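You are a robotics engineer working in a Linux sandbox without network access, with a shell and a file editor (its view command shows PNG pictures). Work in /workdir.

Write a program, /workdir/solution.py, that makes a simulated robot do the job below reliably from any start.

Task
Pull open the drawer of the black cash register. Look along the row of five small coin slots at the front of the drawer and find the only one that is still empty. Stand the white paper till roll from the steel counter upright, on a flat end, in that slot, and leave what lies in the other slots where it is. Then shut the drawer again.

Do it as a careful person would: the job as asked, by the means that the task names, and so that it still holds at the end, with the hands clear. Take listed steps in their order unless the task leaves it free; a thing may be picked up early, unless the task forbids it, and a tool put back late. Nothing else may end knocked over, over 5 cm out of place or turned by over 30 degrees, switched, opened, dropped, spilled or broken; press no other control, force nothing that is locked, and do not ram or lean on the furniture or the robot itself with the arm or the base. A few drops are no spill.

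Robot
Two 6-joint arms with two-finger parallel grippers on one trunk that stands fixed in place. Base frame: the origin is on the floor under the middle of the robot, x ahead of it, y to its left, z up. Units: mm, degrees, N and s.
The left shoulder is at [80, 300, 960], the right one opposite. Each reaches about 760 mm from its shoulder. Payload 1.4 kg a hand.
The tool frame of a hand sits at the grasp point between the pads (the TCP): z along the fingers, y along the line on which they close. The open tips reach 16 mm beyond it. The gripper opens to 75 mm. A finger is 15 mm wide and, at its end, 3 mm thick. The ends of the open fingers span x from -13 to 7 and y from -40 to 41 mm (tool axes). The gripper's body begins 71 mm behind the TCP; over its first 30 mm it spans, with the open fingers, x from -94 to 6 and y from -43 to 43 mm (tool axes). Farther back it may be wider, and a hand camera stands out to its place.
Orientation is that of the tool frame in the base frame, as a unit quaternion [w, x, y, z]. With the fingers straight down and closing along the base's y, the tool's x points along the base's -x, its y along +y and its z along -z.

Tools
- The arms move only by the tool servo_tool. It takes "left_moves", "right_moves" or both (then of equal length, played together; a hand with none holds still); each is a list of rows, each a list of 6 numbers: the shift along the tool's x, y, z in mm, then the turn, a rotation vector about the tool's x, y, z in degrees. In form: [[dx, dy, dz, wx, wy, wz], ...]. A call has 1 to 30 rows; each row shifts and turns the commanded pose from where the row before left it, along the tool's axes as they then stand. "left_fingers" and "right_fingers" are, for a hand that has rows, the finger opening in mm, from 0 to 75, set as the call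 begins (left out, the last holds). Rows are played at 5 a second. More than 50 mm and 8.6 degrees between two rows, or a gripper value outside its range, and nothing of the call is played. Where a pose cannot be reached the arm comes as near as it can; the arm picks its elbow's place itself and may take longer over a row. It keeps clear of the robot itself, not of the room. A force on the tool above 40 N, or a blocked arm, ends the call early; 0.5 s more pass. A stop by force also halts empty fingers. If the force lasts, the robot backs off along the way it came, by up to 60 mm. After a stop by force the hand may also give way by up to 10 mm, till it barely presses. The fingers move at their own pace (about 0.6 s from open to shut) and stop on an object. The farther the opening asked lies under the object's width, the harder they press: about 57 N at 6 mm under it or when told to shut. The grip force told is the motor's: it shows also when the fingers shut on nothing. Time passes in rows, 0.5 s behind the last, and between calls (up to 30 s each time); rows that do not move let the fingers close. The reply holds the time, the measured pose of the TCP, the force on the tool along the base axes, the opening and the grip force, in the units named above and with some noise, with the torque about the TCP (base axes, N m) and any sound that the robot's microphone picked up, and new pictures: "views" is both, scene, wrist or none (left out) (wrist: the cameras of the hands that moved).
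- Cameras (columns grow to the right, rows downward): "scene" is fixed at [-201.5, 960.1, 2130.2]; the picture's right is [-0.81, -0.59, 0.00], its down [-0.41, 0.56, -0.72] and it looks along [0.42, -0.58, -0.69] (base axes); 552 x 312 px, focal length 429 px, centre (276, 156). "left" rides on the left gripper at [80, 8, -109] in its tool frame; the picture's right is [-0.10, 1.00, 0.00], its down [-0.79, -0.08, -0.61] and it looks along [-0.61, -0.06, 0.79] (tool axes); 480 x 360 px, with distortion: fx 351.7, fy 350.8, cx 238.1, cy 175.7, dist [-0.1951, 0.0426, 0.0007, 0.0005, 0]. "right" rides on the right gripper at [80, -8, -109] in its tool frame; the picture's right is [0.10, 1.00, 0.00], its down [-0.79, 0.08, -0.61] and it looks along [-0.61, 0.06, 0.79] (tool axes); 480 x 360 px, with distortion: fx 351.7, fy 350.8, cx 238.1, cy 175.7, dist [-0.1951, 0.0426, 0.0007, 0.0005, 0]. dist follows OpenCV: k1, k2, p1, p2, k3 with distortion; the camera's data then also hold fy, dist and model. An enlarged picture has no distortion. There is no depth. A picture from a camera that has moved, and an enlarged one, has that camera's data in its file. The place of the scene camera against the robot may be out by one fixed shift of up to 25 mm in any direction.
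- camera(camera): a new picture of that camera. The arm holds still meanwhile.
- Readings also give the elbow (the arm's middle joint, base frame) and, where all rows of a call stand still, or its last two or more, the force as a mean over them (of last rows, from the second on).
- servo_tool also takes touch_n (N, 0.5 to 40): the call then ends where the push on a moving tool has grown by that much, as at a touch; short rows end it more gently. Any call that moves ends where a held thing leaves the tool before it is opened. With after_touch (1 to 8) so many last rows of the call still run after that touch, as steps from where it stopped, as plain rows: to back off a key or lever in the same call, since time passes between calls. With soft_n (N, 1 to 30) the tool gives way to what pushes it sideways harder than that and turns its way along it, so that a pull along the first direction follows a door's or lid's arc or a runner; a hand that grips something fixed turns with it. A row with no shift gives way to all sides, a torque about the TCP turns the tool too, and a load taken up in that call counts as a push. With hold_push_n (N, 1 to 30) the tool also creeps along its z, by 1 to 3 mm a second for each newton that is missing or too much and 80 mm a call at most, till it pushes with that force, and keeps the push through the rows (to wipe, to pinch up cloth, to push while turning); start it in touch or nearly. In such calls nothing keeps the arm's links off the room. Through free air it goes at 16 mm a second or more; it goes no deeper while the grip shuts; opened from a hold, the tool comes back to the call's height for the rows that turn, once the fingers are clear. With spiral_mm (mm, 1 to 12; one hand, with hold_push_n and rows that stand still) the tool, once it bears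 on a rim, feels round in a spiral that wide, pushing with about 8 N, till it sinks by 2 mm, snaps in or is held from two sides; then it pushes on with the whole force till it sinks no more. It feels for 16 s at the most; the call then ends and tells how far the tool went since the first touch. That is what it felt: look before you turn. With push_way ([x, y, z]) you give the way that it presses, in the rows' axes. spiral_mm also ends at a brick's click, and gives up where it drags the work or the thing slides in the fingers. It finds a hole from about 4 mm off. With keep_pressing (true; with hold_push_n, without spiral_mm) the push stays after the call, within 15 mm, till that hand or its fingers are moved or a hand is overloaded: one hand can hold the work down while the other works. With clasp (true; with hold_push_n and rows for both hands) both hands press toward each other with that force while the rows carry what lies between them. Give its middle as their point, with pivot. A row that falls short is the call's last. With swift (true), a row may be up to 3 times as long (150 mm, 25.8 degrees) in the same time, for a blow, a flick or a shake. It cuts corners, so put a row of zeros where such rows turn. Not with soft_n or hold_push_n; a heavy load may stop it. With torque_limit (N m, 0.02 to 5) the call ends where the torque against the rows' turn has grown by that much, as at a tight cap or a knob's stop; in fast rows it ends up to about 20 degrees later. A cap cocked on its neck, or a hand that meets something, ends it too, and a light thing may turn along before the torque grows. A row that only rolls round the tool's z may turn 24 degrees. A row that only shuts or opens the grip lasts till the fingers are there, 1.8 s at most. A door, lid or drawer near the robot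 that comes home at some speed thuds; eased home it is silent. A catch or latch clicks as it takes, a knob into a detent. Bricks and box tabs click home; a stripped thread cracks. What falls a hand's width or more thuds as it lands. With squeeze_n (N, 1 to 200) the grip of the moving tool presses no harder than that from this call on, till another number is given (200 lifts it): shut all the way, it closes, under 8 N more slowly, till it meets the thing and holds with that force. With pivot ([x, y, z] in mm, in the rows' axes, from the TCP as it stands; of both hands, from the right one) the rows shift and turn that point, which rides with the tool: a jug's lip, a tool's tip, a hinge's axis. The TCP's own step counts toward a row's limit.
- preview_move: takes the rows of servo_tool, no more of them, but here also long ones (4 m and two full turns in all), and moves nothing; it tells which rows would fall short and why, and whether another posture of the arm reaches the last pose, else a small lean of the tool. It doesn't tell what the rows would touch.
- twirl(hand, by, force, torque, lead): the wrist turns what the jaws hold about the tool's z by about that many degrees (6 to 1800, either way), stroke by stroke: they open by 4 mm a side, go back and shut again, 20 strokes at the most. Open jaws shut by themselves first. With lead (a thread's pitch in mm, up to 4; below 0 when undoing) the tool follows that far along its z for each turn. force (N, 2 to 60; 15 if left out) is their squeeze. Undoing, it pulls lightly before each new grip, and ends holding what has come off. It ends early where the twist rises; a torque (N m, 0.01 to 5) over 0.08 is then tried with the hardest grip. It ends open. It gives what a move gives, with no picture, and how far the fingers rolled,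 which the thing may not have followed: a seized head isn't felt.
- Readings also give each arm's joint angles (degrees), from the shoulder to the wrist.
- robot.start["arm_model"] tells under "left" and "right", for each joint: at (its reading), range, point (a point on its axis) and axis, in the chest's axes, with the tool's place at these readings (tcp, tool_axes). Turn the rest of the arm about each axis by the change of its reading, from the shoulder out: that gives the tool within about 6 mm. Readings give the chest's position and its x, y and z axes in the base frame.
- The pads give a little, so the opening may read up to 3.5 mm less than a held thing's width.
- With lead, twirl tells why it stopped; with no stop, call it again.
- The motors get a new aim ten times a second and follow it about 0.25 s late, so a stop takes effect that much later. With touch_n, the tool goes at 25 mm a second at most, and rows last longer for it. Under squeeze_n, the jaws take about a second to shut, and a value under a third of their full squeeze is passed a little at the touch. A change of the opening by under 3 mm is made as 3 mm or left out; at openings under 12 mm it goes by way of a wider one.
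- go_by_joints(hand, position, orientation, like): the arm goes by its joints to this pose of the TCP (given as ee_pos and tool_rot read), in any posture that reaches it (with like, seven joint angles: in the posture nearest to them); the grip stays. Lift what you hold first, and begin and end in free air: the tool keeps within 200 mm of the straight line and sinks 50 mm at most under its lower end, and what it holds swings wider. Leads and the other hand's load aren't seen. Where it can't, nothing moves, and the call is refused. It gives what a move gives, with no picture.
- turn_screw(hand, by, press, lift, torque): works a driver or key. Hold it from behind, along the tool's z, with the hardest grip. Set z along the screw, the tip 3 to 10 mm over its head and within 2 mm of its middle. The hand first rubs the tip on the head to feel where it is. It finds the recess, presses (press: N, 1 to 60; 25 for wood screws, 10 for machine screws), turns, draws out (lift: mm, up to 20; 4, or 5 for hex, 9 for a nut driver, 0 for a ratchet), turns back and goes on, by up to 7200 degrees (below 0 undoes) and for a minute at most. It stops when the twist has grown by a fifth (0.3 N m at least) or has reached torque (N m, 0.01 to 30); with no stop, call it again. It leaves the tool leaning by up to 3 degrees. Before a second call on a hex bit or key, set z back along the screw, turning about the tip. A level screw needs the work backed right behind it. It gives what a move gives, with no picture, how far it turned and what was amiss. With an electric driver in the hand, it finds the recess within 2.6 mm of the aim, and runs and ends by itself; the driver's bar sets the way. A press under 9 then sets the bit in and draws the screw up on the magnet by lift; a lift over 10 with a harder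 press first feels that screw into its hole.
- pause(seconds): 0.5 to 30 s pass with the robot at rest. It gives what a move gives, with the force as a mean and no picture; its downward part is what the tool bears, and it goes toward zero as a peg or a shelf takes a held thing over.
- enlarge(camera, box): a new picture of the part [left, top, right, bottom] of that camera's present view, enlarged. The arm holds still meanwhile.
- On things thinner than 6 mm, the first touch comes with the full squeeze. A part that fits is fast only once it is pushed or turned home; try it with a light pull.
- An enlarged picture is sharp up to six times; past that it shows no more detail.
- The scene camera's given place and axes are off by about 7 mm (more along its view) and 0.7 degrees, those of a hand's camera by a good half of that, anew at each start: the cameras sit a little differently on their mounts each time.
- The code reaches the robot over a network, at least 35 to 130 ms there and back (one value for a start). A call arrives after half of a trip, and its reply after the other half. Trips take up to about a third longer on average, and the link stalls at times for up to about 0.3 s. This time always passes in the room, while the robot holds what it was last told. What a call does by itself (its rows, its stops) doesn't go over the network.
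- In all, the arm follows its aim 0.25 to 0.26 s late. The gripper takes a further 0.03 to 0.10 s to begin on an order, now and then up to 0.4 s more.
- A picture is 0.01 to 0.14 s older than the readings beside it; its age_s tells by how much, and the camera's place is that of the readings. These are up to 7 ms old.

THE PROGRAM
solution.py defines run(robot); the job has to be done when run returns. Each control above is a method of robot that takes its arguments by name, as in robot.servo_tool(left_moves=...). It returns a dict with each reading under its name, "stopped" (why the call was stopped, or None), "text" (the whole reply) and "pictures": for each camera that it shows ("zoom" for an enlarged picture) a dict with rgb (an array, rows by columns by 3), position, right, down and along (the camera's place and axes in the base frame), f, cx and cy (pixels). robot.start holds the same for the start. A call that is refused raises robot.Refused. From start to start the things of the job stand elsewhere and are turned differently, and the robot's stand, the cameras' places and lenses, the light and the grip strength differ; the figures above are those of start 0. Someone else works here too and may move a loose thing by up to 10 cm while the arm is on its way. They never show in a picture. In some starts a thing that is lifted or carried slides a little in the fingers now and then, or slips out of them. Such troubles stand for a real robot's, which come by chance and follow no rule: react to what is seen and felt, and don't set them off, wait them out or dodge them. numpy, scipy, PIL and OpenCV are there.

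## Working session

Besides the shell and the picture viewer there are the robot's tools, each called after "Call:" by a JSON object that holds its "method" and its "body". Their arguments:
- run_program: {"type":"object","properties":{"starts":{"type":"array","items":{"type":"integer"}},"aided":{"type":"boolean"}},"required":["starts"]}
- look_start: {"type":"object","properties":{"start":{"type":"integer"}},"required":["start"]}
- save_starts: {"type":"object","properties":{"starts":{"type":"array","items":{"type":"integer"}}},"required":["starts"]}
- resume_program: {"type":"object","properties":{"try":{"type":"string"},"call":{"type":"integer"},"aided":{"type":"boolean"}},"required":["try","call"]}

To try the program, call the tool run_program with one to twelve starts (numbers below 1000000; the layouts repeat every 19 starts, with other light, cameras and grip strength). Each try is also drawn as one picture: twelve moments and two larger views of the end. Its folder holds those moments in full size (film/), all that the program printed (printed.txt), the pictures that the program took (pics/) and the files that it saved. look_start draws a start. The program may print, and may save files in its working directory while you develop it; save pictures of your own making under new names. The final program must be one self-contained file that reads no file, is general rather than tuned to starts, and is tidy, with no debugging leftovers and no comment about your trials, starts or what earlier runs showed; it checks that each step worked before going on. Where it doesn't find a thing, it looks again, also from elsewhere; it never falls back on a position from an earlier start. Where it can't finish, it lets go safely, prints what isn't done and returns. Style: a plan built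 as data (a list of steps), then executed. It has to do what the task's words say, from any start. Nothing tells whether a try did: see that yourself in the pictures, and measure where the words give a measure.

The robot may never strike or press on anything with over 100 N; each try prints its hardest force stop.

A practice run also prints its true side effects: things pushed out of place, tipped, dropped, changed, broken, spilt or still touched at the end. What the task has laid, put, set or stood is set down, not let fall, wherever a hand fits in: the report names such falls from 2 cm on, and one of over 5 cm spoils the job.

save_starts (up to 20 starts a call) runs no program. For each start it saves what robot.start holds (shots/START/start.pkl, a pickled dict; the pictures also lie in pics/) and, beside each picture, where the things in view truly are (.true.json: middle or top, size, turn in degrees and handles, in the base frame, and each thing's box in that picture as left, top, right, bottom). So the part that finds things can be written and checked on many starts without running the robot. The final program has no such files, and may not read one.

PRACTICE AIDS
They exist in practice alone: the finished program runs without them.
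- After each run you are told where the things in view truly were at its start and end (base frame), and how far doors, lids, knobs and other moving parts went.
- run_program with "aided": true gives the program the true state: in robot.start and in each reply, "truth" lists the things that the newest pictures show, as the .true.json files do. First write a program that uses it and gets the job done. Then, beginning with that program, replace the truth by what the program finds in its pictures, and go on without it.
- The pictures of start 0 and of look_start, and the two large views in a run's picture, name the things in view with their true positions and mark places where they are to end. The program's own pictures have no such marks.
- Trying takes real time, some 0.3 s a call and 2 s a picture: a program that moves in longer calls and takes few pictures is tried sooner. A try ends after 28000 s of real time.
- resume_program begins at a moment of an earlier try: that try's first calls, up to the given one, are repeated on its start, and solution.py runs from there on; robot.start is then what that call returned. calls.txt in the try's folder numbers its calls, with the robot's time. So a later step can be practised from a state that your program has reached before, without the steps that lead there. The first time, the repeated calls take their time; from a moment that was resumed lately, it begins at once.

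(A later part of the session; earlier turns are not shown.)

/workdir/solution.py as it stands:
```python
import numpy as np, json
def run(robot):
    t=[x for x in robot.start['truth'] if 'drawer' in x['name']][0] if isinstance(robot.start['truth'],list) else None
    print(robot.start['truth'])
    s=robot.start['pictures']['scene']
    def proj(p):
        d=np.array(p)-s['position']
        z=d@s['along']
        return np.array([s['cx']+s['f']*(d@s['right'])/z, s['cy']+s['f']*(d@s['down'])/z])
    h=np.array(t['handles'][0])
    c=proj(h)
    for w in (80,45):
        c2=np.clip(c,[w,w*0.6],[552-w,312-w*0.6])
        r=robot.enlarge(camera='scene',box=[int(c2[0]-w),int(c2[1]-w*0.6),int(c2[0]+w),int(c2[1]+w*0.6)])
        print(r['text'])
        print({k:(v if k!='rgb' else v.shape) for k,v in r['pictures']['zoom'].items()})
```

View /workdir/tmp/a.png

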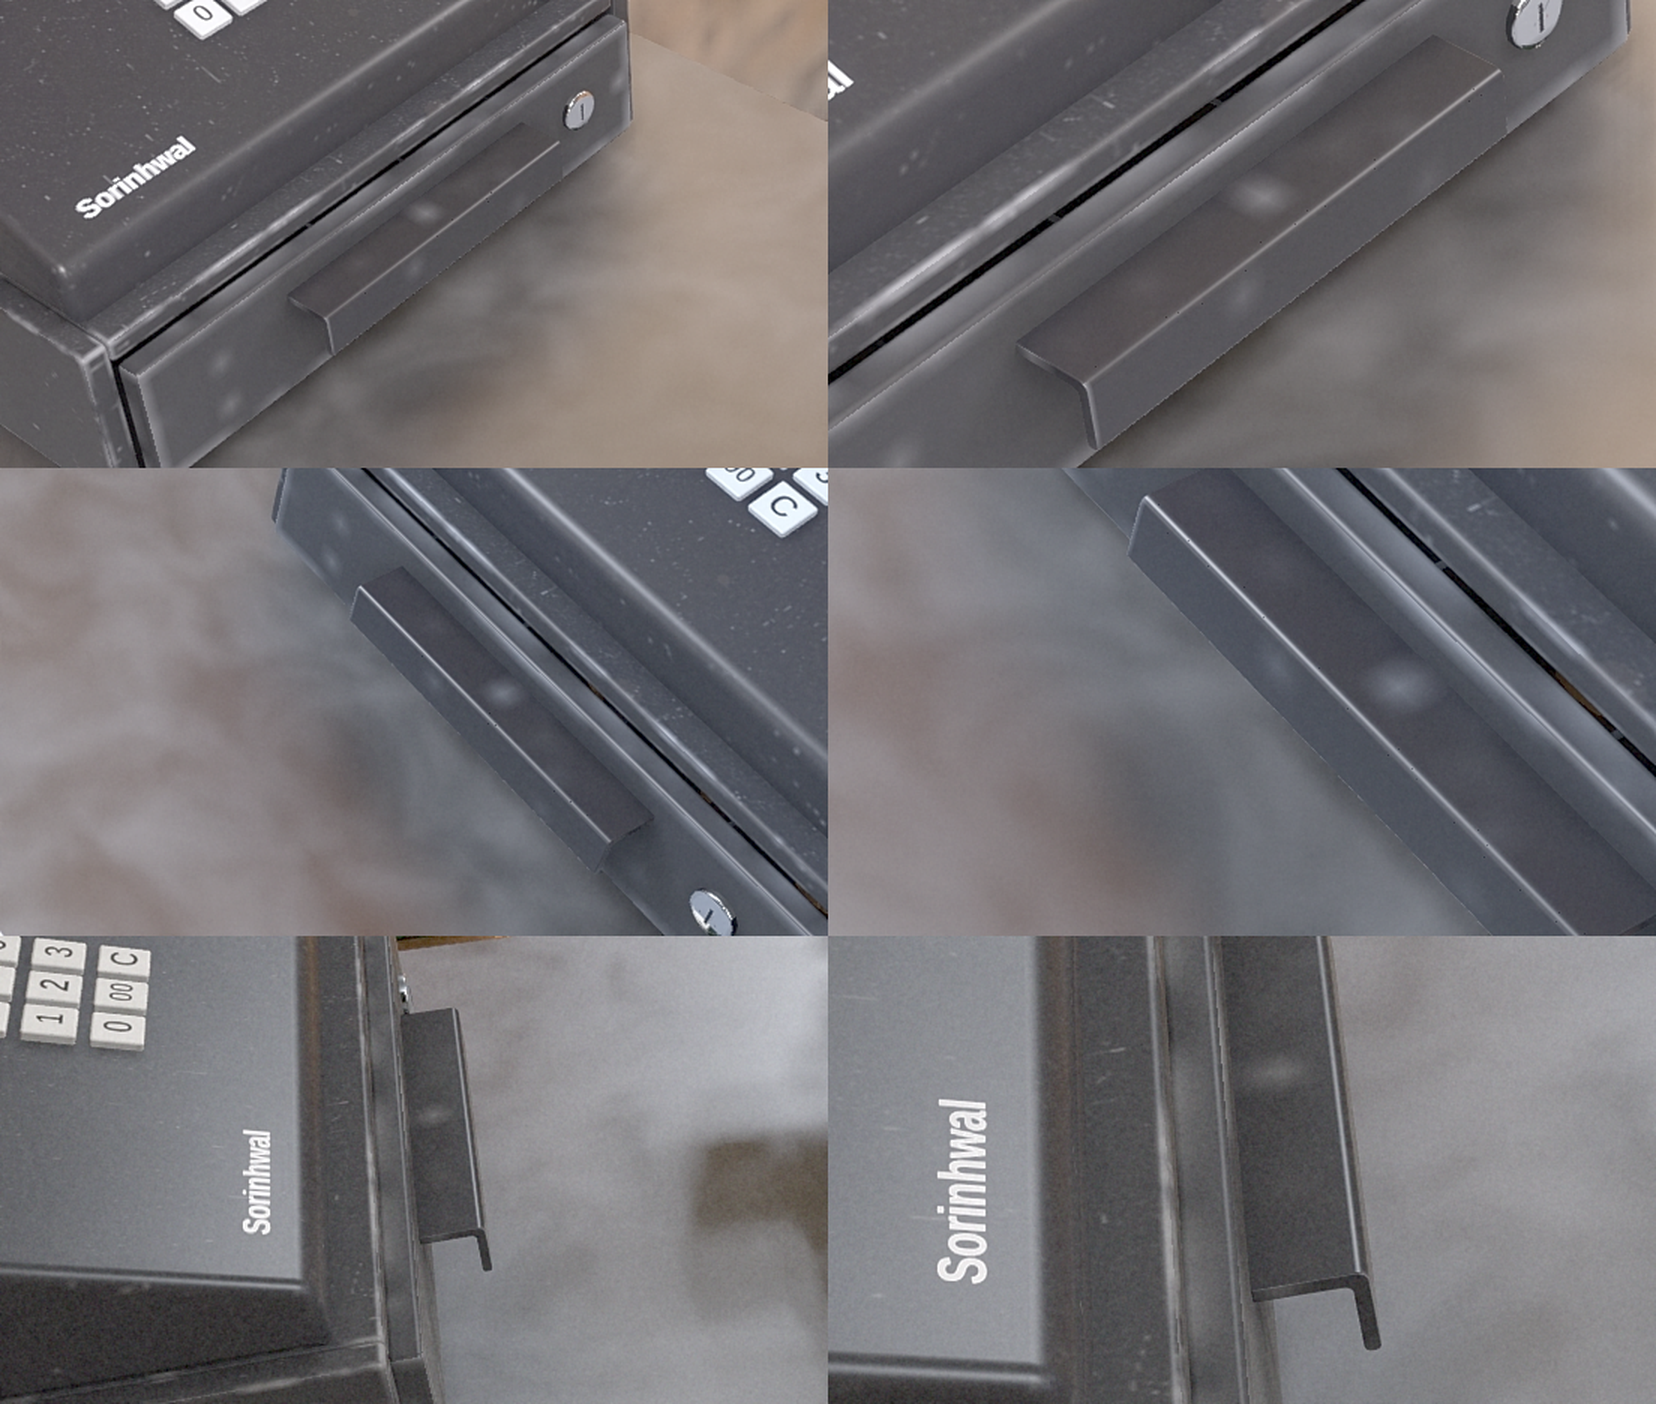

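View /workdir/runs/003_start12/film.png

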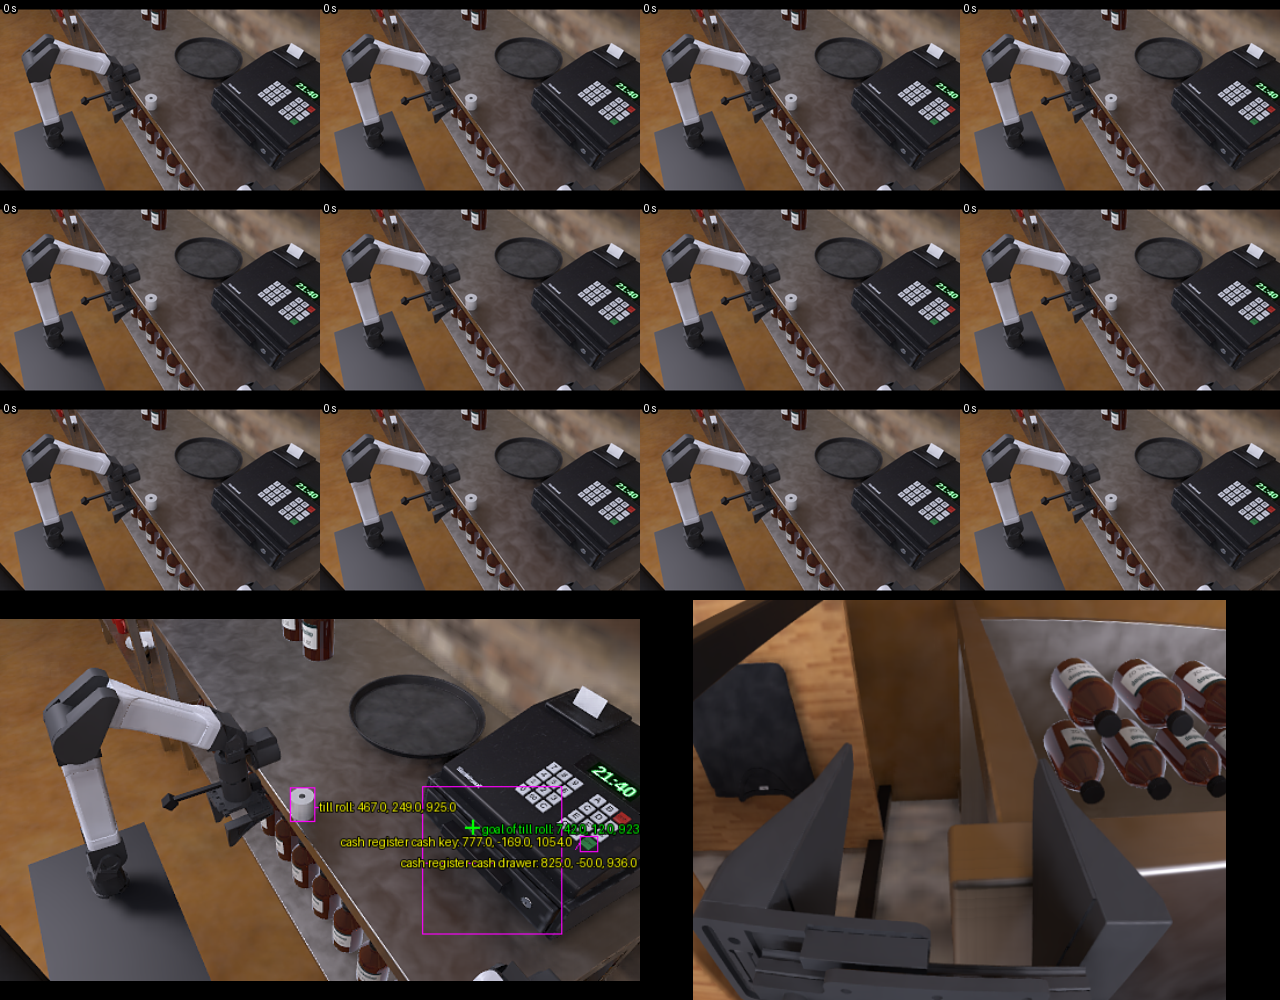

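```bash
cd /workdir; mkdir -p dev; cat > dev/kin.py <<'EOF'
import numpy as np
from scipy.spatial.transform import Rotation as Rot
from scipy.optimize import least_squares
def q2R(q): return Rot.from_quat([q[1],q[2],q[3],q[0]]).as_matrix()
def R2q(R):
    q=Rot.from_matrix(R).as_quat(); return [float(q[3]),float(q[0]),float(q[1]),float(q[2])]
def rv(v): return Rot.from_rotvec(np.radians(v)).as_matrix()
class Kin:
    def __init__(s,start,side):
        m=start['arm_model'][side]
        s.at=np.array(m['at']); s.axis=np.array(m['axis']); s.point=np.array(m['point'])+np.array(start['chest position'])
        s.range=np.array(m['range']); s.tcp=np.array(m['tcp'])+np.array(start['chest position']); s.R=np.array(m['tool_axes']).T
        u,_,v=np.linalg.svd(s.R); s.R=u@v
        s.idx=[0,1,3,4,5,6]
    def fk(s,q,pts=False):
        R=np.eye(3); t=np.zeros(3); P=[]; A=[]
        for i in s.idx:
            P.append(R@s.point[i]+t); a=s.axis[i]/np.linalg.norm(s.axis[i]); A.append(R@a)
            Ri=rv(a*(q[i]-s.at[i])); ti=s.point[i]-Ri@s.point[i]
            t=R@ti+t; R=R@Ri
        if pts: return R@s.tcp+t,R@s.R,np.array(P),np.array(A)
        return R@s.tcp+t,R@s.R
    def ik(s,p,R,q0=None):
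        q0=s.at.copy() if q0 is None else np.array(q0,float)
        def f(x):
            q=q0.copy(); q[s.idx]=x
            pp,RR=s.fk(q)
            return np.r_[pp-p,200*Rot.from_matrix(RR@R.T).as_rotvec()]
        lo,hi=s.range[s.idx].T
        r=least_squares(f,np.clip(q0[s.idx],lo+.1,hi-.1),bounds=(lo,hi))
        q=q0.copy(); q[s.idx]=r.x
        return q,np.linalg.norm(r.fun)
def frame(z,y):
    z=np.array(z,float); z/=np.linalg.norm(z); y=np.array(y,float); y-=z*(y@z); y/=np.linalg.norm(y)
    return np.c_[np.cross(y,z),y,z]
EOF
cat > dev/t1.py <<'EOF'
import sys; sys.path.insert(0,'dev')
from kin import *
import pickle
np.set_printoptions(precision=1,suppress=True,linewidth=200)
st=pickle.load(open('shots/0/start.pkl','rb'))
K=Kin(st,'right'); L=Kin(st,'left')
for th in (15,25):
  for sgn in (1,-1):
    c,s=np.cos(np.radians(th)),np.sin(np.radians(th))
    R=frame([c,0,-s],[0,0,sgn])
    print('pitch',th,'tool x',R[:,0])
    for x in (760,656,500,400,356):
        for y in (-50,-150,-200):
            q,e=K.ik(np.array([x,y,950.]),R,[20,60,0,90,0,90,80*sgn])
            q2,e2=K.ik(np.array([x,y,950.]),R,[20,60,0,90,0,90,-80*sgn])
            if e2<e: q,e=q2,e2
            print('  ',x,y,q,round(e,1), K.fk(q,True)[2][3:,2])
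print('left down')
for th in (90,75,60):
    c,s=np.cos(np.radians(th)),np.sin(np.radians(th))
    for x,y in [(467,249),(666,126),(640,305),(556,361),(700,400),(500,-270),(600,-270),(550,-220),(550,-100),(550,70)]:
        a=np.arctan2(y-300,x-60)
        R=frame([c*np.cos(a),c*np.sin(a),-s],[-np.sin(a),np.cos(a),0])
        out=[]
        for z in (935,1030):
            q,e=L.ik(np.array([x,y,z]),R); out+=[q,round(e,1)]
        print(th,x,y,*out)
EOF
python3 dev/t1.py
```

```text
pitch 15 tool x [-0.  1.  0.]
   760 -50 [ 20.9  65.5   0.   51.  -10.5 110.2  95.6] 0.0 [1013.4 1031.1  983.9]
   760 -150 [ 11.1  57.4   0.   67.1 -19.3 100.7  92.9] 0.0 [1012.5 1031.2  983.9]
   760 -200 [  5.9  55.6   0.   70.7 -21.2  95.7  91.5] 0.0 [1012.3 1031.2  983.9]
   656 -50 [ 25.3  43.    0.   94.1 -30.6 114.4  97. ] 0.0 [1014.1 1031.   983.9]
   656 -150 [ 13.7  37.2   0.  105.1 -37.  103.2  93.6] 0.0 [1012.7 1031.2  983.9]
   656 -200 [  7.3  35.7   0.  108.  -38.6  97.1  91.9] 0.0 [1012.3 1031.2  983.9]
   500 -50 [ 36.4  20.4   0.  132.5 -44.5 125.  100.8] 0.0 [1016.4 1030.6  983.9]
   500 -150 [ 20.8  12.9   0.  144.7 -51.7 110.   95.6] 0.0 [1013.4 1031.1  983.9]
   500 -200 [ 11.4  10.7   0.  148.1 -53.5 101.   93. ] 0.0 [1012.5 1031.2  983.9]
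   400 -50 [ 49.    7.    0.  149.6 -44.4 136.8 106.6] 0.0 [1021.  1029.7  983.9]
   400 -150 [ 30.6  -5.5   0.  164.7 -51.9 119.4  98.7] 0.0 [1015.  1030.8  983.9]
   400 -200 [ 17.4 -10.5   0.  169.2 -53.  106.7  94.6] 0.0 [1013.  1031.1  983.9]
   356 -50 [ 56.7   0.9   0.  154.7 -39.6 143.8 111.5] 0.0 [1025.5 1028.6  983.9]
   356 -150 [ 38.1 -17.1   0.  171.6 -45.7 126.6 101.5] 0.0 [1016.9 1030.5  983.9]
   356 -200 [ 22.7 -28.5   0.  175.  -39.1 112.   96.4] 5.2 [1020.8 1036.5  989. ]
pitch 15 tool x [ 0. -1. -0.]
   760 -50 [ 28.4  84.4   0.   13.8   7.8 116.3 -82.6] 8.2 [1010.5 1028.3  981.6]
   760 -150 [ 19.8  64.1   0.   53.8 -12.1 109.1 -84.7] 0.0 [1013.2 1031.   983.9]
   760 -200 [ 15.   59.7   0.   62.7 -16.8 104.4 -86. ] 0.0 [1012.7 1031.1  983.9]
   656 -50 [ 34.   51.7   0.   77.4 -21.2 122.7 -80.1] 0.0 [1015.7 1030.6  983.9]
   656 -150 [ 24.   42.1   0.   95.8 -31.6 113.2 -83.4] 0.0 [1013.8 1030.9  983.9]
   656 -200 [ 18.3  39.    0.  101.8 -35.1 107.7 -85.1] 0.0 [1013.1 1031.   983.9]
   500 -50 [ 46.5  29.5   0.  116.5 -34.8 134.4 -74.8] 0.0 [1019.8 1029.8  983.9]
   500 -150 [ 34.8  19.4   0.  134.3 -45.6 123.4 -79.8] 0.0 [1015.9 1030.6  983.9]
   500 -200 [ 27.3  15.4   0.  140.9 -49.5 116.3 -82.4] 0.0 [1014.3 1030.8  983.9]
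   400 -50 [ 58.6  18.8   0.  131.5 -33.1 145.5 -67. ] 0.0 [1026.8 1028.1  983.9]
   400 -150 [ 47.3   5.5   0.  151.7 -45.7 135.2 -74.4] 0.0 [1020.1 1029.7  983.9]
   400 -200 [ 38.8  -0.9   0.  159.8 -49.9 127.2 -78.3] 0.0 [1017.  1030.4  983.9]
   356 -50 [ 65.3  14.7   0.  135.3 -27.4 151.3 -60.7] 0.0 [1032.9 1026.3  983.9]
   356 -150 [ 55.1  -1.    0.  157.1 -41.  142.4 -69.6] 0.0 [1024.3 1028.8  983.9]
   356 -200 [ 46.8  -9.7   0.  166.  -44.9 134.7 -74.6] 0.0 [1019.9 1029.8  983.9]
pitch 25 tool x [-0.  1.  0.]
   760 -50 [ 20.6  70.1   0.   32.8  13.5 108.6  99. ] 0.0 [1053.3 1055.7 1005.4]
   760 -150 [10.9 58.3  0.  56.   1.  99.9 94.7] 0.0 [1052.  1056.  1005.4]
   760 -200 [ 5.8 56.1  0.  60.4 -1.3 95.3 92.5] 0.0 [1051.7 1056.1 1005.4]
   656 -50 [ 24.8  41.5   0.   86.5 -10.8 112.4 101.1] 0.0 [1054.1 1055.5 1005.4]
   656 -150 [ 13.4  35.    0.   98.2 -17.6 102.1  95.8] 0.0 [1052.3 1055.9 1005.4]
   656 -200 [  7.2  33.3   0.  101.2 -19.3  96.5  93. ] 0.0 [1051.7 1056.1 1005.4]
   500 -50 [ 35.5  16.1   0.  126.  -22.3 121.7 106.8] 0.0 [1057.  1054.6 1005.4]
   500 -150 [ 20.1   7.4   0.  138.2 -29.3 108.2  98.8] 0.0 [1053.2 1055.7 1005.4]
   500 -200 [ 11.    4.9   0.  141.6 -31.   99.9  94.7] 0.0 [1052.  1056.  1005.4]
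   400 -50 [ 47.4   1.1   0.  142.5 -19.  131.9 114.7] 0.0 [1062.3 1052.8 1005.4]
   400 -150 [ 29.3 -13.6   0.  157.1 -25.4 116.3 103.3] 0.0 [1055.2 1055.2 1005.4]
   400 -200 [ 16.5 -19.2   0.  161.3 -26.2 104.9  97.1] 0.0 [1052.6 1055.8 1005.4]
   356 -50 [ 53.9  -5.3   0.  148.3 -16.2 136.6 118. ] 5.7 [1063.2 1050.5 1004.3]
   356 -150 [ 36.1 -25.4   0.  163.2 -17.8 122.3 107.1] 0.0 [1057.3 1054.5 1005.4]
   356 -200 [ 21.1 -34.7   0.  167.8 -16.5 109.   99.3] 0.0 [1053.4 1055.7 1005.4]
pitch 25 tool x [ 0. -1. -0.]
   760 -50 [ 27.7  81.1   0.   13.8  19.2 112.8 -79.5] 22.4 [1040.1 1046.2  996.9]
   760 -150 [ 19.5  67.6   0.   37.8  10.9 107.6 -81.5] 0.0 [1053.  1055.7 1005.3]
   760 -200 [ 14.7  61.2   0.   50.4   4.1 103.3 -83.7] 0.0 [1052.3 1055.8 1005.3]
   656 -50 [ 33.4  51.4   0.   68.1  -0.3 120.  -74.4] 0.0 [1056.3 1054.7 1005.3]
   656 -150 [ 23.6  40.5   0.   88.4 -11.9 111.2 -79.6] 0.0 [1053.7 1055.5 1005.3]
   656 -200 [ 17.9  36.9   0.   94.7 -15.6 106.2 -82.2] 0.0 [1052.8 1055.7 1005.3]
   500 -50 [ 45.5  26.5   0.  109.6 -12.5 130.2 -66.7] 0.0 [1061.2 1053.1 1005.3]
   500 -150 [ 33.9  14.9   0.  127.9 -23.4 120.3 -74.2] 0.0 [1056.4 1054.7 1005.3]
   500 -200 [ 26.5  10.3   0.  134.4 -27.2 113.8 -78.1] 0.0 [1054.4 1055.3 1005.3]
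   400 -50 [ 57.2  15.    0.  124.3  -8.5 139.6 -56.7] 0.0 [1068.5 1050.2 1005.3]
   400 -150 [ 45.7  -0.7   0.  144.6 -20.2 130.5 -66.6] 0.0 [1061.3 1053.1 1005.3]
   400 -200 [ 37.3  -8.3   0.  152.5 -23.8 123.3 -72.2] 0.0 [1057.6 1054.3 1005.3]
   356 -50 [ 63.7  11.1   0.  127.8  -2.4 144.3 -49.5] 0.0 [1073.8 1047.4 1005.3]
   356 -150 [ 53.2  -7.4   0.  149.4 -14.1 136.5 -60.6] 0.0 [1065.6 1051.4 1005.3]
   356 -200 [ 44.8 -17.5   0.  158.  -17.2 129.7 -67.3] 0.0 [1060.8 1053.3 1005.3]
left down
90 467 249 [ 7.1 43.9  0.  54.  82.  90.  -0. ] 0.0 [ 7.1 35.4  0.  49.  88.  90.  -0. ] 32.6
90 666 126 [16.  68.9  0.  13.8 72.3 90.  -0. ] 113.1 [16.  60.4  0.  13.8 75.2 90.  -0. ] 139.0
90 640 305 [-0.5 67.6  0.  13.8 80.5 90.  -0. ] 83.1 [-0.5 58.5  0.  13.8 83.6 90.  -0. ] 111.0
90 556 361 [-7.  62.   0.  22.1 88.  90.  -0. ] 35.4 [-7.  49.7  0.  26.7 88.  90.  -0. ] 68.6
90 700 400 [-8.9 69.4  0.  13.8 69.5 90.  -0. ] 123.3 [-8.9 61.   0.  13.8 72.3 90.  -0. ] 148.7
90 500 -270 [52.3 71.8  0.  13.8 57.6 90.  -0. ] 166.6 [52.3 64.1  0.  13.8 60.3 90.  -0. ] 189.3
90 600 -270 [46.5 74.3  0.  13.8 47.2 90.  -0. ] 206.7 [46.5 67.   0.  13.8 49.7 90.  -0. ] 227.3
90 550 -220 [46.7 71.6  0.  13.8 58.5 90.  -0. ] 163.2 [46.7 63.8  0.  13.7 61.2 90.  -0. ] 186.1
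90 550 -100 [39.2 69.   0.  13.8 72.  90.  -0. ] 114.3 [39.2 60.4  0.  13.8 74.9 90.  -0. ] 140.1
90 550 70 [25.1 66.8  0.  13.8 86.6 90.  -0. ] 59.8 [25.1 55.9  0.  16.6 88.  90.  -0. ] 89.5
75 467 249 [ 7.1 26.8  0.  80.9 57.3 90.  -0. ] 0.0 [ 7.1 30.3  0.  53.6 81.1 90.  -0. ] 0.0
75 666 126 [16.  68.8  0.  13.8 66.4 90.  -0. ] 72.6 [16.  60.1  0.  13.8 69.3 90.  -0. ] 98.6
75 640 305 [-0.5 67.   0.  13.8 74.7 90.  -0. ] 42.9 [-0.5 57.8  0.  13.8 77.8 90.  -0. ] 71.1
75 556 361 [-7.  55.4  0.  32.5 77.1 90.  -0. ] 0.0 [-7.  52.1  0.  18.8 88.  90.  -0. ] 27.9
75 700 400 [-8.9 69.4  0.  13.8 63.5 90.  -0. ] 82.8 [-8.9 60.9  0.  13.8 66.4 90.  -0. ] 108.2
75 500 -270 [52.3 72.3  0.  13.8 51.3 90.  -0. ] 126.4 [52.3 64.4  0.  13.8 54.1 90.  -0. ] 149.0
75 600 -270 [46.5 75.1  0.  13.8 40.6 90.  -0. ] 167.5 [46.5 67.7  0.  13.8 43.3 90.  -0. ] 187.7
75 550 -220 [46.7 72.1  0.  13.8 52.2 90.  -0. ] 123.0 [46.7 64.1  0.  13.8 55.  90.  -0. ] 145.7
75 550 -100 [39.2 68.8  0.  13.8 66.1 90.  -0. ] 73.8 [39.2 60.2  0.  13.8 69.  90.  -0. ] 99.7
75 550 70 [25.1 65.9  0.  13.8 81.  90.  -0. ] 20.1 [25.1 56.2  0.  13.8 84.2 90.  -0. ] 50.1
60 467 249 [  7.1  13.4   0.  102.1  34.4  90.   -0. ] 0.0 [ 7.1 13.   0.  80.9 56.1 90.  -0. ] 0.0
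60 666 126 [16.  68.9  0.  13.8 60.3 90.  -0. ] 32.1 [16.  60.   0.  13.8 63.3 90.  -0. ] 58.1
60 640 305 [-0.5 66.7  0.  13.8 68.9 90.  -0. ] 2.5 [-0.5 57.4  0.  13.8 72.1 90.  -0. ] 30.8
60 556 361 [-7.  33.6  0.  73.6 42.9 90.  -0. ] 0.0 [-7.  38.2  0.  44.1 67.8 90.  -0. ] 0.0
60 700 400 [-8.9 69.7  0.  13.8 57.2 90.  -0. ] 42.4 [-8.9 61.   0.  13.8 60.3 90.  -0. ] 67.7
60 500 -270 [52.3 73.1  0.  13.8 44.5 90.  -0. ] 86.7 [52.3 65.   0.  13.8 47.6 90.  -0. ] 109.0
60 600 -270 [46.5 76.2  0.  13.8 33.4 90.  -0. ] 129.2 [46.5 68.7  0.  13.8 36.5 90.  -0. ] 149.0
60 550 -220 [46.7 72.8  0.  13.8 45.5 90.  -0. ] 83.2 [46.7 64.7  0.  13.8 48.5 90.  -0. ] 105.7
60 550 -100 [39.2 69.   0.  13.8 59.9 90.  -0. ] 33.3 [39.2 60.2  0.  13.8 63.  90.  -0. ] 59.2
60 550 70 [25.1 45.3  0.  54.  50.7 90.  -0. ] 0.0 [25.1 55.4  0.  13.8 78.6 90.  -0. ] 10.2
```

```bash
cd /workdir; cat > dev/base.py <<'EOF'
import pickle
np.set_printoptions(precision=1,suppress=True,linewidth=200)
LOG=[]
class Arm:
    def __init__(s,robot,side):
        s.r=robot; s.side=side; s.last=robot.start
        s.p,s.R=s.meas()
    def meas(s): return np.array(s.last[s.side+'_ee_pos']),q2R(s.last[s.side+'_tool_rot'])
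    def rows(s,p,R,step=40,astep=7):
        d=np.array(p,float)-s.p; w=Rot.from_matrix(s.R.T@R).as_rotvec()
        n=max(1,int(np.ceil(max(np.linalg.norm(d)/step,np.degrees(np.linalg.norm(w))/astep))))
        out=[]
        for i in range(n):
            Ri=s.R@Rot.from_rotvec(w*i/n).as_matrix()
            out.append([float(v) for v in np.r_[Ri.T@d/n,np.degrees(w)/n]])
        s.p=np.array(p,float); s.R=R
        return out
    def go(s,p,R=None,step=40,astep=7,fingers=None,still=0,tag='',**kw):
        R=s.R if R is None else R
        rows=s.rows(p,R,step,astep)+[[0]*6]*still
        while rows:
            a={s.side+'_moves':rows[:30]}; rows=rows[30:]
            if fingers is not None: a[s.side+'_fingers']=fingers
            k=dict(kw)
            if rows: k.pop('views',None)
            s.last=s.r.servo_tool(**a,**k)
        s.report(tag)
        return s.last
    def report(s,tag=''):
        r=s.last; p,R=s.meas()
        print(tag,s.side,'t',r['time_s'],'cmd',s.p,'err',p-s.p,'rot',np.degrees(Rot.from_matrix(R@s.R.T).as_rotvec()),'F',r[s.side+'_contact_force'],'open',r[s.side+'_opening'],r[s.side+'_grip_force'],'q',r[s.side+'_joint angles'],r['stopped'])
        LOG.append((tag,s.side,s.p.copy(),s.R.copy(),r))
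def save():
    pickle.dump(LOG,open('log.pkl','wb'))
def slant(az,pitch,roll=0):
    a,t=np.radians([az,pitch])
    return frame([np.cos(t)*np.cos(a),np.cos(t)*np.sin(a),-np.sin(t)],[-np.sin(a),np.cos(a),0])@rv([0,0,roll])
def thing(r,name):
    return [x for x in r['truth'] if name in x['name']][0]
EOF
cat > dev/e1.py <<'EOF'
def run(robot):
    h=np.array(thing(robot.start,'drawer')['handles'][0])
    A=Arm(robot,'right'); L=Arm(robot,'left')
    r=A.go([380,-300,1030],slant(0,75),tag='up',views='both'); print(r['text'])
    A.go(A.p,tag='still',still=3)
    A.go(A.p,tag='still',still=3)
    A.go([400,-230,1130],slant(20,62),tag='view',views='both')
    A.go([480,-180,1130],slant(15,60),tag='view',views='both')
    A.go([480,-180,1100],slant(20,45,-45),tag='view',views='both')
    A.go([480,-150,1100],slant(35,40,-90),tag='view',views='both')
    A.go([h[0]-150,h[1],1000],slant(0,20,-90),tag='pre',views='both',fingers=50)
    r=A.go([h[0]-50,h[1],970],slant(0,20,-90),tag='pre',views='both')
    print(r['text']); print(r['truth'])
    save()
EOF
cat > dev/t2.py <<'EOF'
import sys; sys.path.insert(0,'dev')
exec(open('dev/kin.py').read()); exec(open('dev/base.py').read())
st=pickle.load(open('shots/0/start.pkl','rb'))
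K=Kin(st,'right'); L=Kin(st,'left')
q=None
for p,R in [([380,-300,1030],slant(0,75)),([400,-230,1130],slant(20,62)),([480,-180,1130],slant(15,60)),([480,-180,1100],slant(20,45,-45)),([480,-150,1100],slant(35,40,-90)),([550,-100,1000],slant(0,20,-90))]:
    q,e=K.ik(np.array(p),R,q); print(q,e,R[:,0], R@np.array([-.61,.06,.79]))
EOF
python3 dev/t2.py; cat dev/kin.py dev/base.py dev/e1.py > solution.py
```

```text
[ 0.   7.3  0.  84.7 73.1 90.   0. ] 3.4486289136117313e-13 [-1.   0.  -0.3] [ 0.8  0.1 -0.6]
[10.6 10.1  0.  59.  83.2 85.6 -8.3] 5.409035292452522e-13 [-0.8 -0.3 -0.5] [ 0.8  0.4 -0.4]
[16.1 32.8  0.  27.8 88.  90.5  0.9] 6.503962641741638 [-0.8 -0.2 -0.5] [ 0.9  0.3 -0.4]
[ 20.1   5.5   0.   82.4  47.2  90.  -45. ] 4.693711714478464e-13 [-0.2 -0.8 -0.5] [ 0.6  0.7 -0.3]
[ 21.3  -3.2   0.   99.7  34.3  79.5 -98.9] 2.1341150430782378e-13 [ 0.6 -0.8 -0. ] [ 0.1  0.8 -0.6]
[ 36.2  22.8   0.  108.4 -16.9 123.7 -76. ] 3.2927931777440388e-12 [-0. -1. -0.] [ 0.7  0.6 -0.3]
```

Call:
{"method": "run_program", "body": {"starts": [9], "aided": true}}

```text
start 9: the program ran to its end; ended at 14 s after 9 calls; force stops 0; side effects: none; picture: runs/004_start9/film.png
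truly, at the start (base frame, mm): cash register cash drawer middle [875.0, -100.0, 936.0], slid to 0.0 (shut 0.0, open 300.0); till roll middle [616.0, 215.0, 925.0], turned 44.0 degrees
truly, at the end (base frame, mm): cash register cash drawer middle [875.0, -100.0, 936.0], slid to 0.0 (shut 0.0, open 300.0); till roll middle [616.0, 215.0, 925.0], turned 44.0 degrees; cash register one key middle [850.0, -75.0, 1061.0], slid to -0.0 (shut 0.0, open 2.0); cash register cash key middle [827.0, -219.0, 1054.0], slid to -0.0 (shut 0.0, open 2.0); cash register five key middle [873.0, -99.0, 1068.0], slid to -0.0 (shut 0.0, open 2.0); cash register void key middle [896.0, -219.0, 1076.0], slid to -0.0 (shut 0.0, open 2.0)
truly, parts that move: cash register cash drawer slides from 0 (shut) to 300 (open) mm: 0 at the start, 0 to 0 on the way, 0 at the end; cash register cash key slides from 0 (shut) to 2 (open) mm: -0 at the start, -0 to -0 on the way, -0 at the end; cash register one key slides from 0 (shut) to 2 (open) mm: -0 at the start, -0 to -0 on the way, -0 at the end; cash register five key slides from 0 (shut) to 2 (open) mm: -0 at the start, -0 to -0 on the way, -0 at the end; cash register void key slides from 0 (shut) to 2 (open) mm: -0 at the start, -0 to -0 on the way, -0 at the end
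-12.5  -2.8] rot [-0.2  0.7  0.3] F [6.5, 2.1, 5.5] open 74.9 0.2 q [18.8, 1.5, 0.0, 86.8, 47.4, 88.9, -46.0] None
view right t 11.2 cmd [ 480. -150. 1100.] err [-18.3 -10.3  -3.1] rot [-0.1  0.7  0.7] F [-1.6, 0.0, -0.9] open 74.9 0.2 q [20.3, -7.3, 0.0, 103.6, 35.4, 78.1, -99.8] None
pre right t 13.0 cmd [ 556. -100. 1000.] err [-22.  -12.6  -3.3] rot [-0.9  1.   1.2] F [-4.4, -3.4, 0.2] open 50.0 0.0 q [35.7, 18.7, 0.0, 114.4, -18.1, 122.2, -77.0] None
pre right t 14.2 cmd [ 656. -100.  970.] err [-21.2  -9.3   4.3] rot [ 0.3 -0.4  0.9] F [-9.5, -5.4, 0.4] open 50.0 0.0 q [29.1, 37.9, 0.0, 91.9, -17.8, 116.3, -79.5] None
time_s: 14.2
left_ee_pos: [395.7, 303.1, 888.1]
left_tool_rot: [-0.002, 0.0, 1.0, 0.004]
left_contact_force: [-0.2, -0.5, -0.2]
left_ft_torque: [-0.04, -0.01, 0.0]
left_opening: 74.9
left_grip_force: 0.2
left_joint angles: [-0.3, 26.5, 0.0, 93.0, 60.7, 90.4, -0.3]
left_elbow: [197.9, 301.1, 1196.0]
right_ee_pos: [634.8, -109.3, 974.3]
right_tool_rot: [-0.412, 0.581, -0.574, 0.403]
right_contact_force: [-9.5, -5.4, 0.4]
right_ft_torque: [0.03, -0.06, -0.07]
right_opening: 50.0
right_grip_force: 0.0
right_joint angles: [29.1, 37.9, 0.0, 91.9, -17.8, 116.3, -79.5]
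right_elbow: [219.0, -212.0, 1168.0]
right joints allow a turn about the tool's z of: [200.0, -30.0]
chest position: [0.0, -0.1, 960.1]
chest axes: [[1.0, 0.0, 0.0], [0.0, 1.0, 0.0], [0.0, 0.0, 1.0]]
[{'name': 'cash register cash drawer', 'centre': [875.0, -100.0, 936.0], 'handles': [[706.0, -100.0, 956.0]], 'moves': 'slides', 'axis': [-1.0, 0.0, 0.0], 'now': 0.0, 'shut_open': [0.0, 300.0]}, {'name': 'till roll', 'centre': [616.0, 215.0, 925.0], 'size': [50.0, 50.0, 50.0], 'yaw': 44.0, 'tilt': 0, 'foot_top_z': [900.0, 950.0]}, {'name': 'cash register one key', 'centre': [850.0, -75.0, 1061.0], 'handles': [[849.0, -75.0, 1063.0]], 'moves': 'slides', 'axis': [0.3, 0.0, -0.95], 'now': -0.0, 'shut_open': [0.0, 2.0]}, {'name': 'cash register cash key', 'centre': [827.0, -219.0, 1054.0], 'handles': [[827.0, -219.0, 1055.0]], 'moves': 'slides', 'axis': [0.3, 0.0, -0.95], 'now': -0.0, 'shut_open': [0.0, 2.0]}, {'name': 'cash register five key', 'centre': [873.0, -99.0, 1068.0], 'handles': [[872.0, -99.0, 1070.0]], 'moves': 'slides', 'axis': [0.3, 0.0, -0.95], 'now': -0.0, 'shut_open': [0.0, 2.0]}, {'name': 'cash register void key', 'centre': [896.0, -219.0, 1076.0], 'handles': [[895.0, -219.0, 1077.0]], 'moves': 'slides', 'axis': [0.3, 0.0, -0.95], 'now': -0.0, 'shut_open': [0.0, 2.0]}]
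```

```bash
cd /workdir; cat runs/004_start9/printed.txt | head -40; ls runs/004_start9 runs/004_start9/pics; cat > dev/sheet.py <<'EOF'
import sys,glob
from PIL import Image, ImageDraw
def sheet(fs,out,cols=3,gamma=0.7,scale=1):
    ims=[Image.open(f).convert('RGB') for f in fs]
    w=max(i.size[0] for i in ims); h=max(i.size[1] for i in ims)
    W=Image.new('RGB',(w*cols,h*((len(ims)+cols-1)//cols)))
    for k,(f,im) in enumerate(zip(fs,ims)):
        im=im.point(lambda v:int(255*(v/255)**gamma))
        ImageDraw.Draw(im).text((4,4),'/'.join([f.split('/')[1] if f.count('/')>1 else '',f.split('/')[-1]]),fill='yellow')
        W.paste(im,(w*(k%cols),h*(k//cols)))
    if scale!=1: W=W.resize((int(W.size[0]*scale),int(W.size[1]*scale)),Image.LANCZOS)
    W.save(out)
if __name__=='__main__':
    a=sys.argv[1:]; cols=3; gamma=0.7; scale=1
    while a[0].startswith('-'):
        if a[0]=='-c': cols=int(a[1])
        if a[0]=='-g': gamma=float(a[1])
        if a[0]=='-s': scale=float(a[1])
        a=a[2:]
    sheet(a,'tmp/a.png',cols,gamma,scale)
EOF
python3 dev/sheet.py runs/004_start9/pics/00[1-9]_right.png runs/004_start9/pics/009_scene.png
```

```text
up right t 1.4 cmd [ 380. -300. 1030.] err [ 1.3 -0.7 -4.2] rot [-0.   0.5  0.1] F [-1.6, 0.0, -3.9] open 74.9 0.1 q [-0.2, 7.8, 0.0, 85.0, 72.7, 89.9, -0.3] None
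time_s: 1.4
left_ee_pos: [395.7, 303.1, 888.1]
left_tool_rot: [-0.002, 0.0, 1.0, 0.004]
left_contact_force: [0.4, 0.6, 0.1]
left_ft_torque: [0.01, -0.03, -0.03]
left_opening: 74.9
left_grip_force: 0.0
left_joint angles: [-0.3, 26.5, 0.0, 93.0, 60.7, 90.4, -0.3]
left_elbow: [197.9, 301.1, 1196.0]
right_ee_pos: [381.3, -300.7, 1025.8]
right_tool_rot: [0.126, -0.001, 0.992, 0.0]
right_contact_force: [-1.6, 0.0, -3.9]
right_ft_torque: [-0.04, -0.09, 0.02]
right_opening: 74.9
right_grip_force: 0.1
right_joint angles: [-0.2, 7.8, 0.0, 85.0, 72.7, 89.9, -0.3]
right_elbow: [115.9, -300.1, 1222.0]
right joints allow a turn about the tool's z of: [120.0, -120.0]
chest position: [0.0, -0.1, 960.1]
chest axes: [[1.0, 0.0, 0.0], [0.0, 1.0, 0.0], [0.0, 0.0, 1.0]]
still right t 2.7 cmd [ 380. -300. 1030.] err [ 1.4 -0.7 -4.1] rot [-0.   0.5  0.1] F [0.7, -0.9, -1.7] open 74.9 0.1 q [-0.2, 7.8, 0.0, 85.0, 72.7, 89.9, -0.3] None
still right t 4.1 cmd [ 380. -300. 1030.] err [ 1.1 -0.6 -4. ] rot [-0.   0.5  0.1] F [-1.4, 0.3, -1.7] open 74.9 0.1 q [-0.1, 7.8, 0.0, 85.0, 72.7, 89.9, -0.3] None
view right t 5.5 cmd [ 400. -230. 1130.] err [ 0.1 -0.9  1. ] rot [ 0.1 -0.6 -0.4] F [-6.5, -1.5, -7.4] open 74.9 0.1 q [10.5, 9.5, 0.0, 59.9, 82.4, 85.7, -8.2] None
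view right t 6.7 cmd [ 480. -180. 1130.] err [-19.3 -12.1   1.6] rot [ 0.2 -0.3  1.4] F [3.6, 0.0, 3.8] open 74.9 0.1 q [14.9, 27.6, 0.0, 34.6, 87.3, 89.2, -1.2] None
view right t 8.9 cmd [ 480. -180. 1100.] err [-16.7 -12.5  -2.8] rot [-0.2  0.7  0.3] F [6.5, 2.1, 5.5] open 74.9 0.2 q [18.8, 1.5, 0.0, 86.8, 47.4, 88.9, -46.0] None
view right t 11.2 cmd [ 480. -150. 1100.] err [-18.3 -10.3  -3.1] rot [-0.1  0.7  0.7] F [-1.6, 0.0, -0.9] open 74.9 0.2 q [20.3, -7.3, 0.0, 103.6, 35.4, 78.1, -99.8] None
pre right t 13.0 cmd [ 556. -100. 1000.] err [-22.  -12.6  -3.3] rot [-0.9  1.   1.2] F [-4.4, -3.4, 0.2] open 50.0 0.0 q [35.7, 18.7, 0.0, 114.4, -18.1, 122.2, -77.0] None
pre right t 14.2 cmd [ 656. -100.  970.] err [-21.2  -9.3   4.3] rot [ 0.3 -0.4  0.9] F [-9.5, -5.4, 0.4] open 50.0 0.0 q [29.1, 37.9, 0.0, 91.9, -17.8, 116.3, -79.5] None
time_s: 14.2
left_ee_pos: [395.7, 303.1, 888.1]
left_tool_rot: [-0.002, 0.0, 1.0, 0.004]
left_contact_force: [-0.2, -0.5, -0.2]
left_ft_torque: [-0.04, -0.01, 0.0]
left_opening: 74.9
left_grip_force: 0.2
left_joint angles: [-0.3, 26.5, 0.0, 93.0, 60.7, 90.4, -0.3]
left_elbow: [197.9, 301.1, 1196.0]
right_ee_pos: [634.8, -109.3, 974.3]
right_tool_rot: [-0.412, 0.581, -0.574, 0.403]
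runs/004_start9:
calls.txt
film
film.png
log.pkl
pics
printed.txt
solution.py

runs/004_start9/pics:
000_left.json
000_left.png
000_right.json
000_right.png
000_scene.json
000_scene.png
001_right.json
001_right.png
001_scene.json
001_scene.png
004_right.json
004_right.png
004_scene.json
004_scene.png
005_right.json
005_right.png
005_scene.json
005_scene.png
006_right.json
006_right.png
006_scene.json
006_scene.png
007_right.json
007_right.png
007_scene.json
007_scene.png
008_right.json
008_right.png
008_scene.json
008_scene.png
009_right.json
009_right.png
009_scene.json
009_scene.png
```

View /workdir/tmp/a.png

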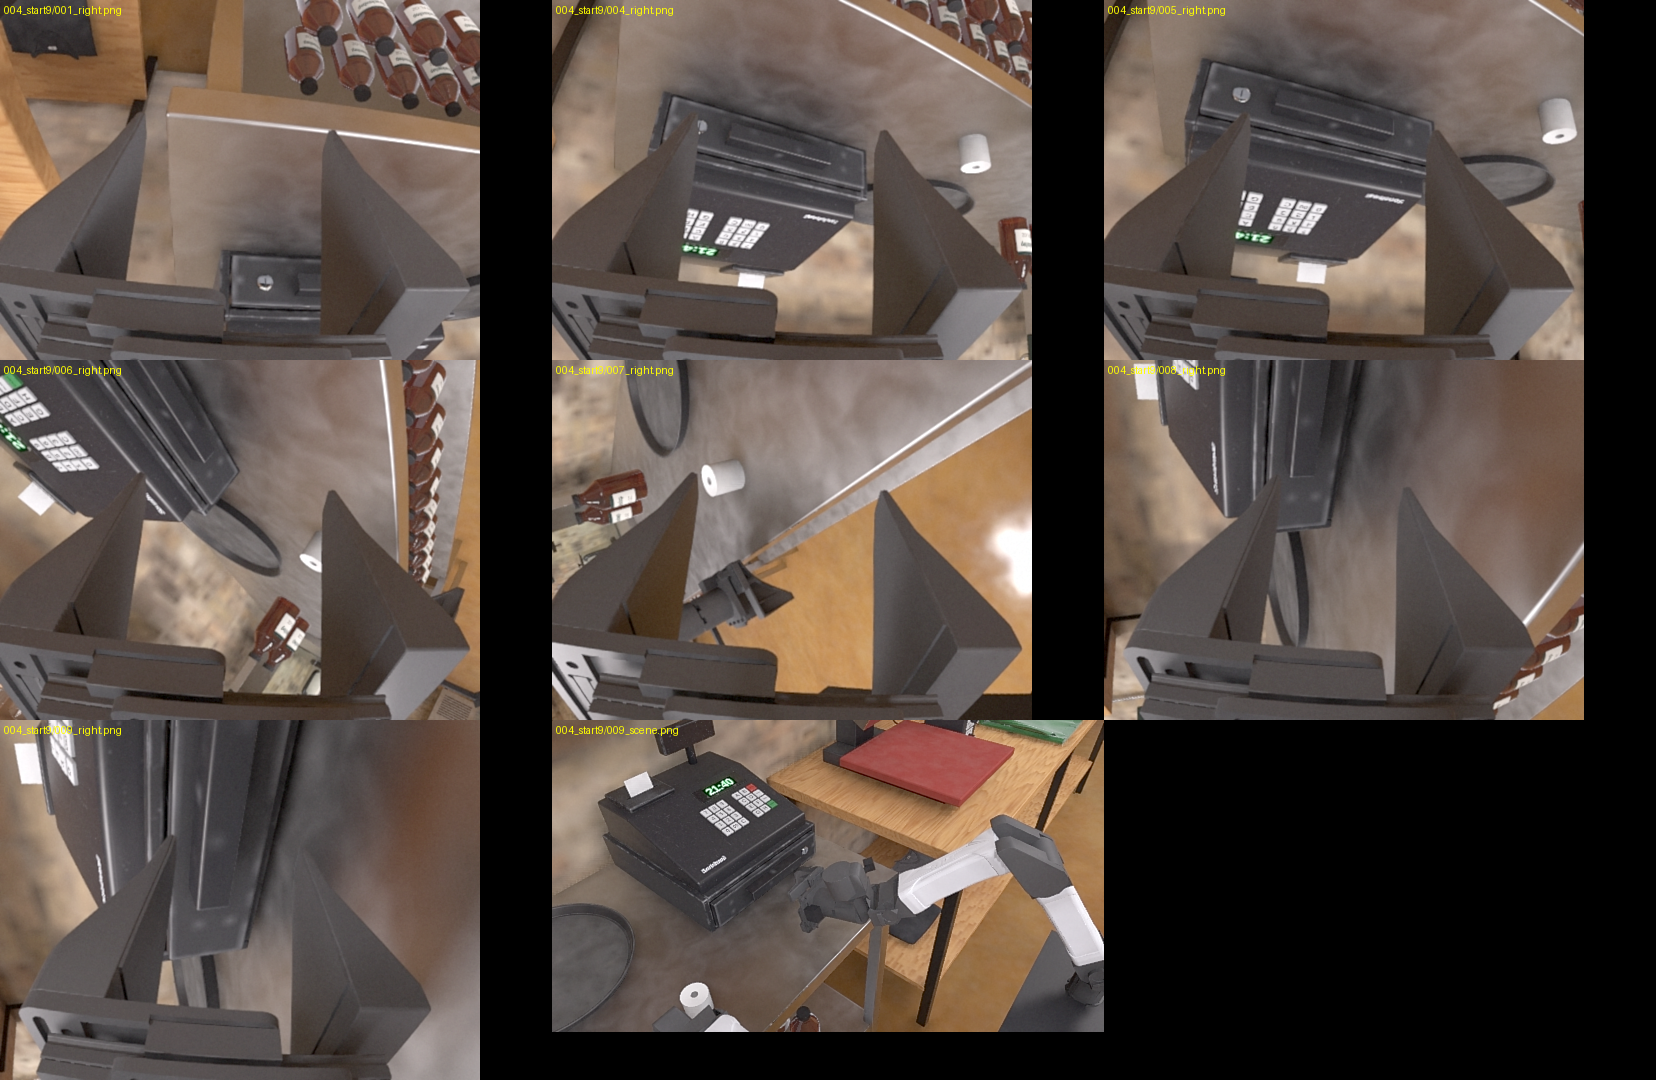

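```bash
cd /workdir; python3 -c "
import pickle
L=pickle.load(open('runs/004_start9/log.pkl','rb'))
for i in (1,4): print(L[i][4]['text']); print([k for k in L[i][4]])
"
cat > dev/e2.py <<'EOF'
def run(robot):
    h=np.array(thing(robot.start,'drawer')['handles'][0])
    A=Arm(robot,'right'); L=Arm(robot,'left')
    A.go([380,-300,1030],slant(0,75),tag='up')
    L.go([L.p[0]-20,300,1030],slant(0,75),tag='up')
    print(robot.preview_move(right_moves=[[0,0,0,0,0,0]])['text'])
    print(robot.preview_move(right_moves=[[0,0,30,0,0,0],[0,0,600,0,0,0]]))
    A.go([h[0]-150,h[1],1000],slant(0,15,90),tag='pre',views='both',fingers=56)
    r=A.go([h[0]-40,h[1],950],slant(0,15,90),tag='pre',views='both')
    r=A.go([h[0]+20,h[1],950],slant(0,15,90),tag='touch',views='both',touch_n=8,step=5)
    print(r['text'])
    A.p,_=A.meas()
    r=A.go(A.p-[3,0,0],tag='back',views='both')
    r=A.go(A.p,tag='grip',views='both',fingers=0,still=3)
    robot.enlarge(camera='right',box=[140,60,340,210])
    r=A.go(A.p-[30,0,0],tag='pull',views='both',step=5,soft_n=5)
    print(r['text']); print(thing(r,'drawer'))
    r=A.go(A.p-[230,0,0],tag='pull',views='both',step=15,soft_n=5)
    print(r['text']); print(r['truth'])
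    save()
EOF
cat dev/kin.py dev/base.py dev/e2.py > solution.py
```

```text
time_s: 2.7
left_ee_pos: [395.7, 303.1, 888.1]
left_tool_rot: [-0.002, 0.0, 1.0, 0.004]
left_contact_force: [0.1, 0.4, 0.5]
left_mean force: [0.08, 0.19, 0.03]
left_ft_torque: [-0.03, -0.01, 0.0]
left_opening: 74.9
left_grip_force: 0.2
left_joint angles: [-0.3, 26.5, 0.0, 93.0, 60.7, 90.4, -0.3]
left_elbow: [197.9, 301.1, 1196.0]
right_ee_pos: [381.4, -300.7, 1025.9]
right_tool_rot: [0.126, -0.001, 0.992, 0.0]
right_contact_force: [0.7, -0.9, -1.7]
right_mean force: [-0.77, 0.0, -1.87]
right_ft_torque: [0.0, -0.06, 0.0]
right_opening: 74.9
right_grip_force: 0.1
right_joint angles: [-0.2, 7.8, 0.0, 85.0, 72.7, 89.9, -0.3]
right_elbow: [115.9, -300.1, 1222.0]
right joints allow a turn about the tool's z of: [120.0, -120.0]
chest position: [0.0, -0.1, 960.1]
chest axes: [[1.0, 0.0, 0.0], [0.0, 1.0, 0.0], [0.0, 0.0, 1.0]]
['stopped', 'text', 'time_s', 'left_ee_pos', 'left_tool_rot', 'left_contact_force', 'left_mean force', 'left_ft_torque', 'left_opening', 'left_grip_force', 'left_joint angles', 'left_elbow', 'right_ee_pos', 'right_tool_rot', 'right_contact_force', 'right_mean force', 'right_ft_torque', 'right_opening', 'right_grip_force', 'right_joint angles', 'right_elbow', "right joints allow a turn about the tool's z of", 'chest position', 'chest axes', 'truth', 'pictures']
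time_s: 6.7
left_ee_pos: [395.7, 303.2, 888.1]
left_tool_rot: [-0.002, 0.0, 1.0, 0.004]
left_contact_force: [-0.7, 0.0, -0.1]
left_ft_torque: [0.03, 0.0, 0.01]
left_opening: 74.9
left_grip_force: 0.1
left_joint angles: [-0.3, 26.5, 0.0, 93.0, 60.7, 90.4, -0.3]
left_elbow: [197.9, 301.1, 1196.0]
right_ee_pos: [460.7, -192.1, 1131.6]
right_tool_rot: [0.259, -0.137, 0.955, 0.038]
right_contact_force: [3.6, 0.0, 3.8]
right_ft_torque: [-0.01, 0.09, 0.08]
right_opening: 74.9
right_grip_force: 0.1
right_joint angles: [14.9, 27.6, 0.0, 34.6, 87.3, 89.2, -1.2]
right_elbow: [198.1, -262.9, 1194.0]
right hand out of reach, approached as far as the arm can: row 3 (row 3: joint 4 at its end (1 is at the shoulder); short by 20.0 mm and 1.0 degrees)
right joints allow a turn about the tool's z of: [120.0, -120.0]
chest position: [0.0, -0.1, 960.1]
chest axes: [[1.0, 0.0, 0.0], [0.0, 1.0, 0.0], [0.0, 0.0, 1.0]]
['stopped', 'text', 'time_s', 'left_ee_pos', 'left_tool_rot', 'left_contact_force', 'left_ft_torque', 'left_opening', 'left_grip_force', 'left_joint angles', 'left_elbow', 'right_ee_pos', 'right_tool_rot', 'right_contact_force', 'right_ft_torque', 'right_opening', 'right_grip_force', 'right_joint angles', 'right_elbow', 'right hand out of reach, approached as far as the arm can', "right joints allow a turn about the tool's z of", 'chest position', 'chest axes', 'truth', 'pictures']
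```

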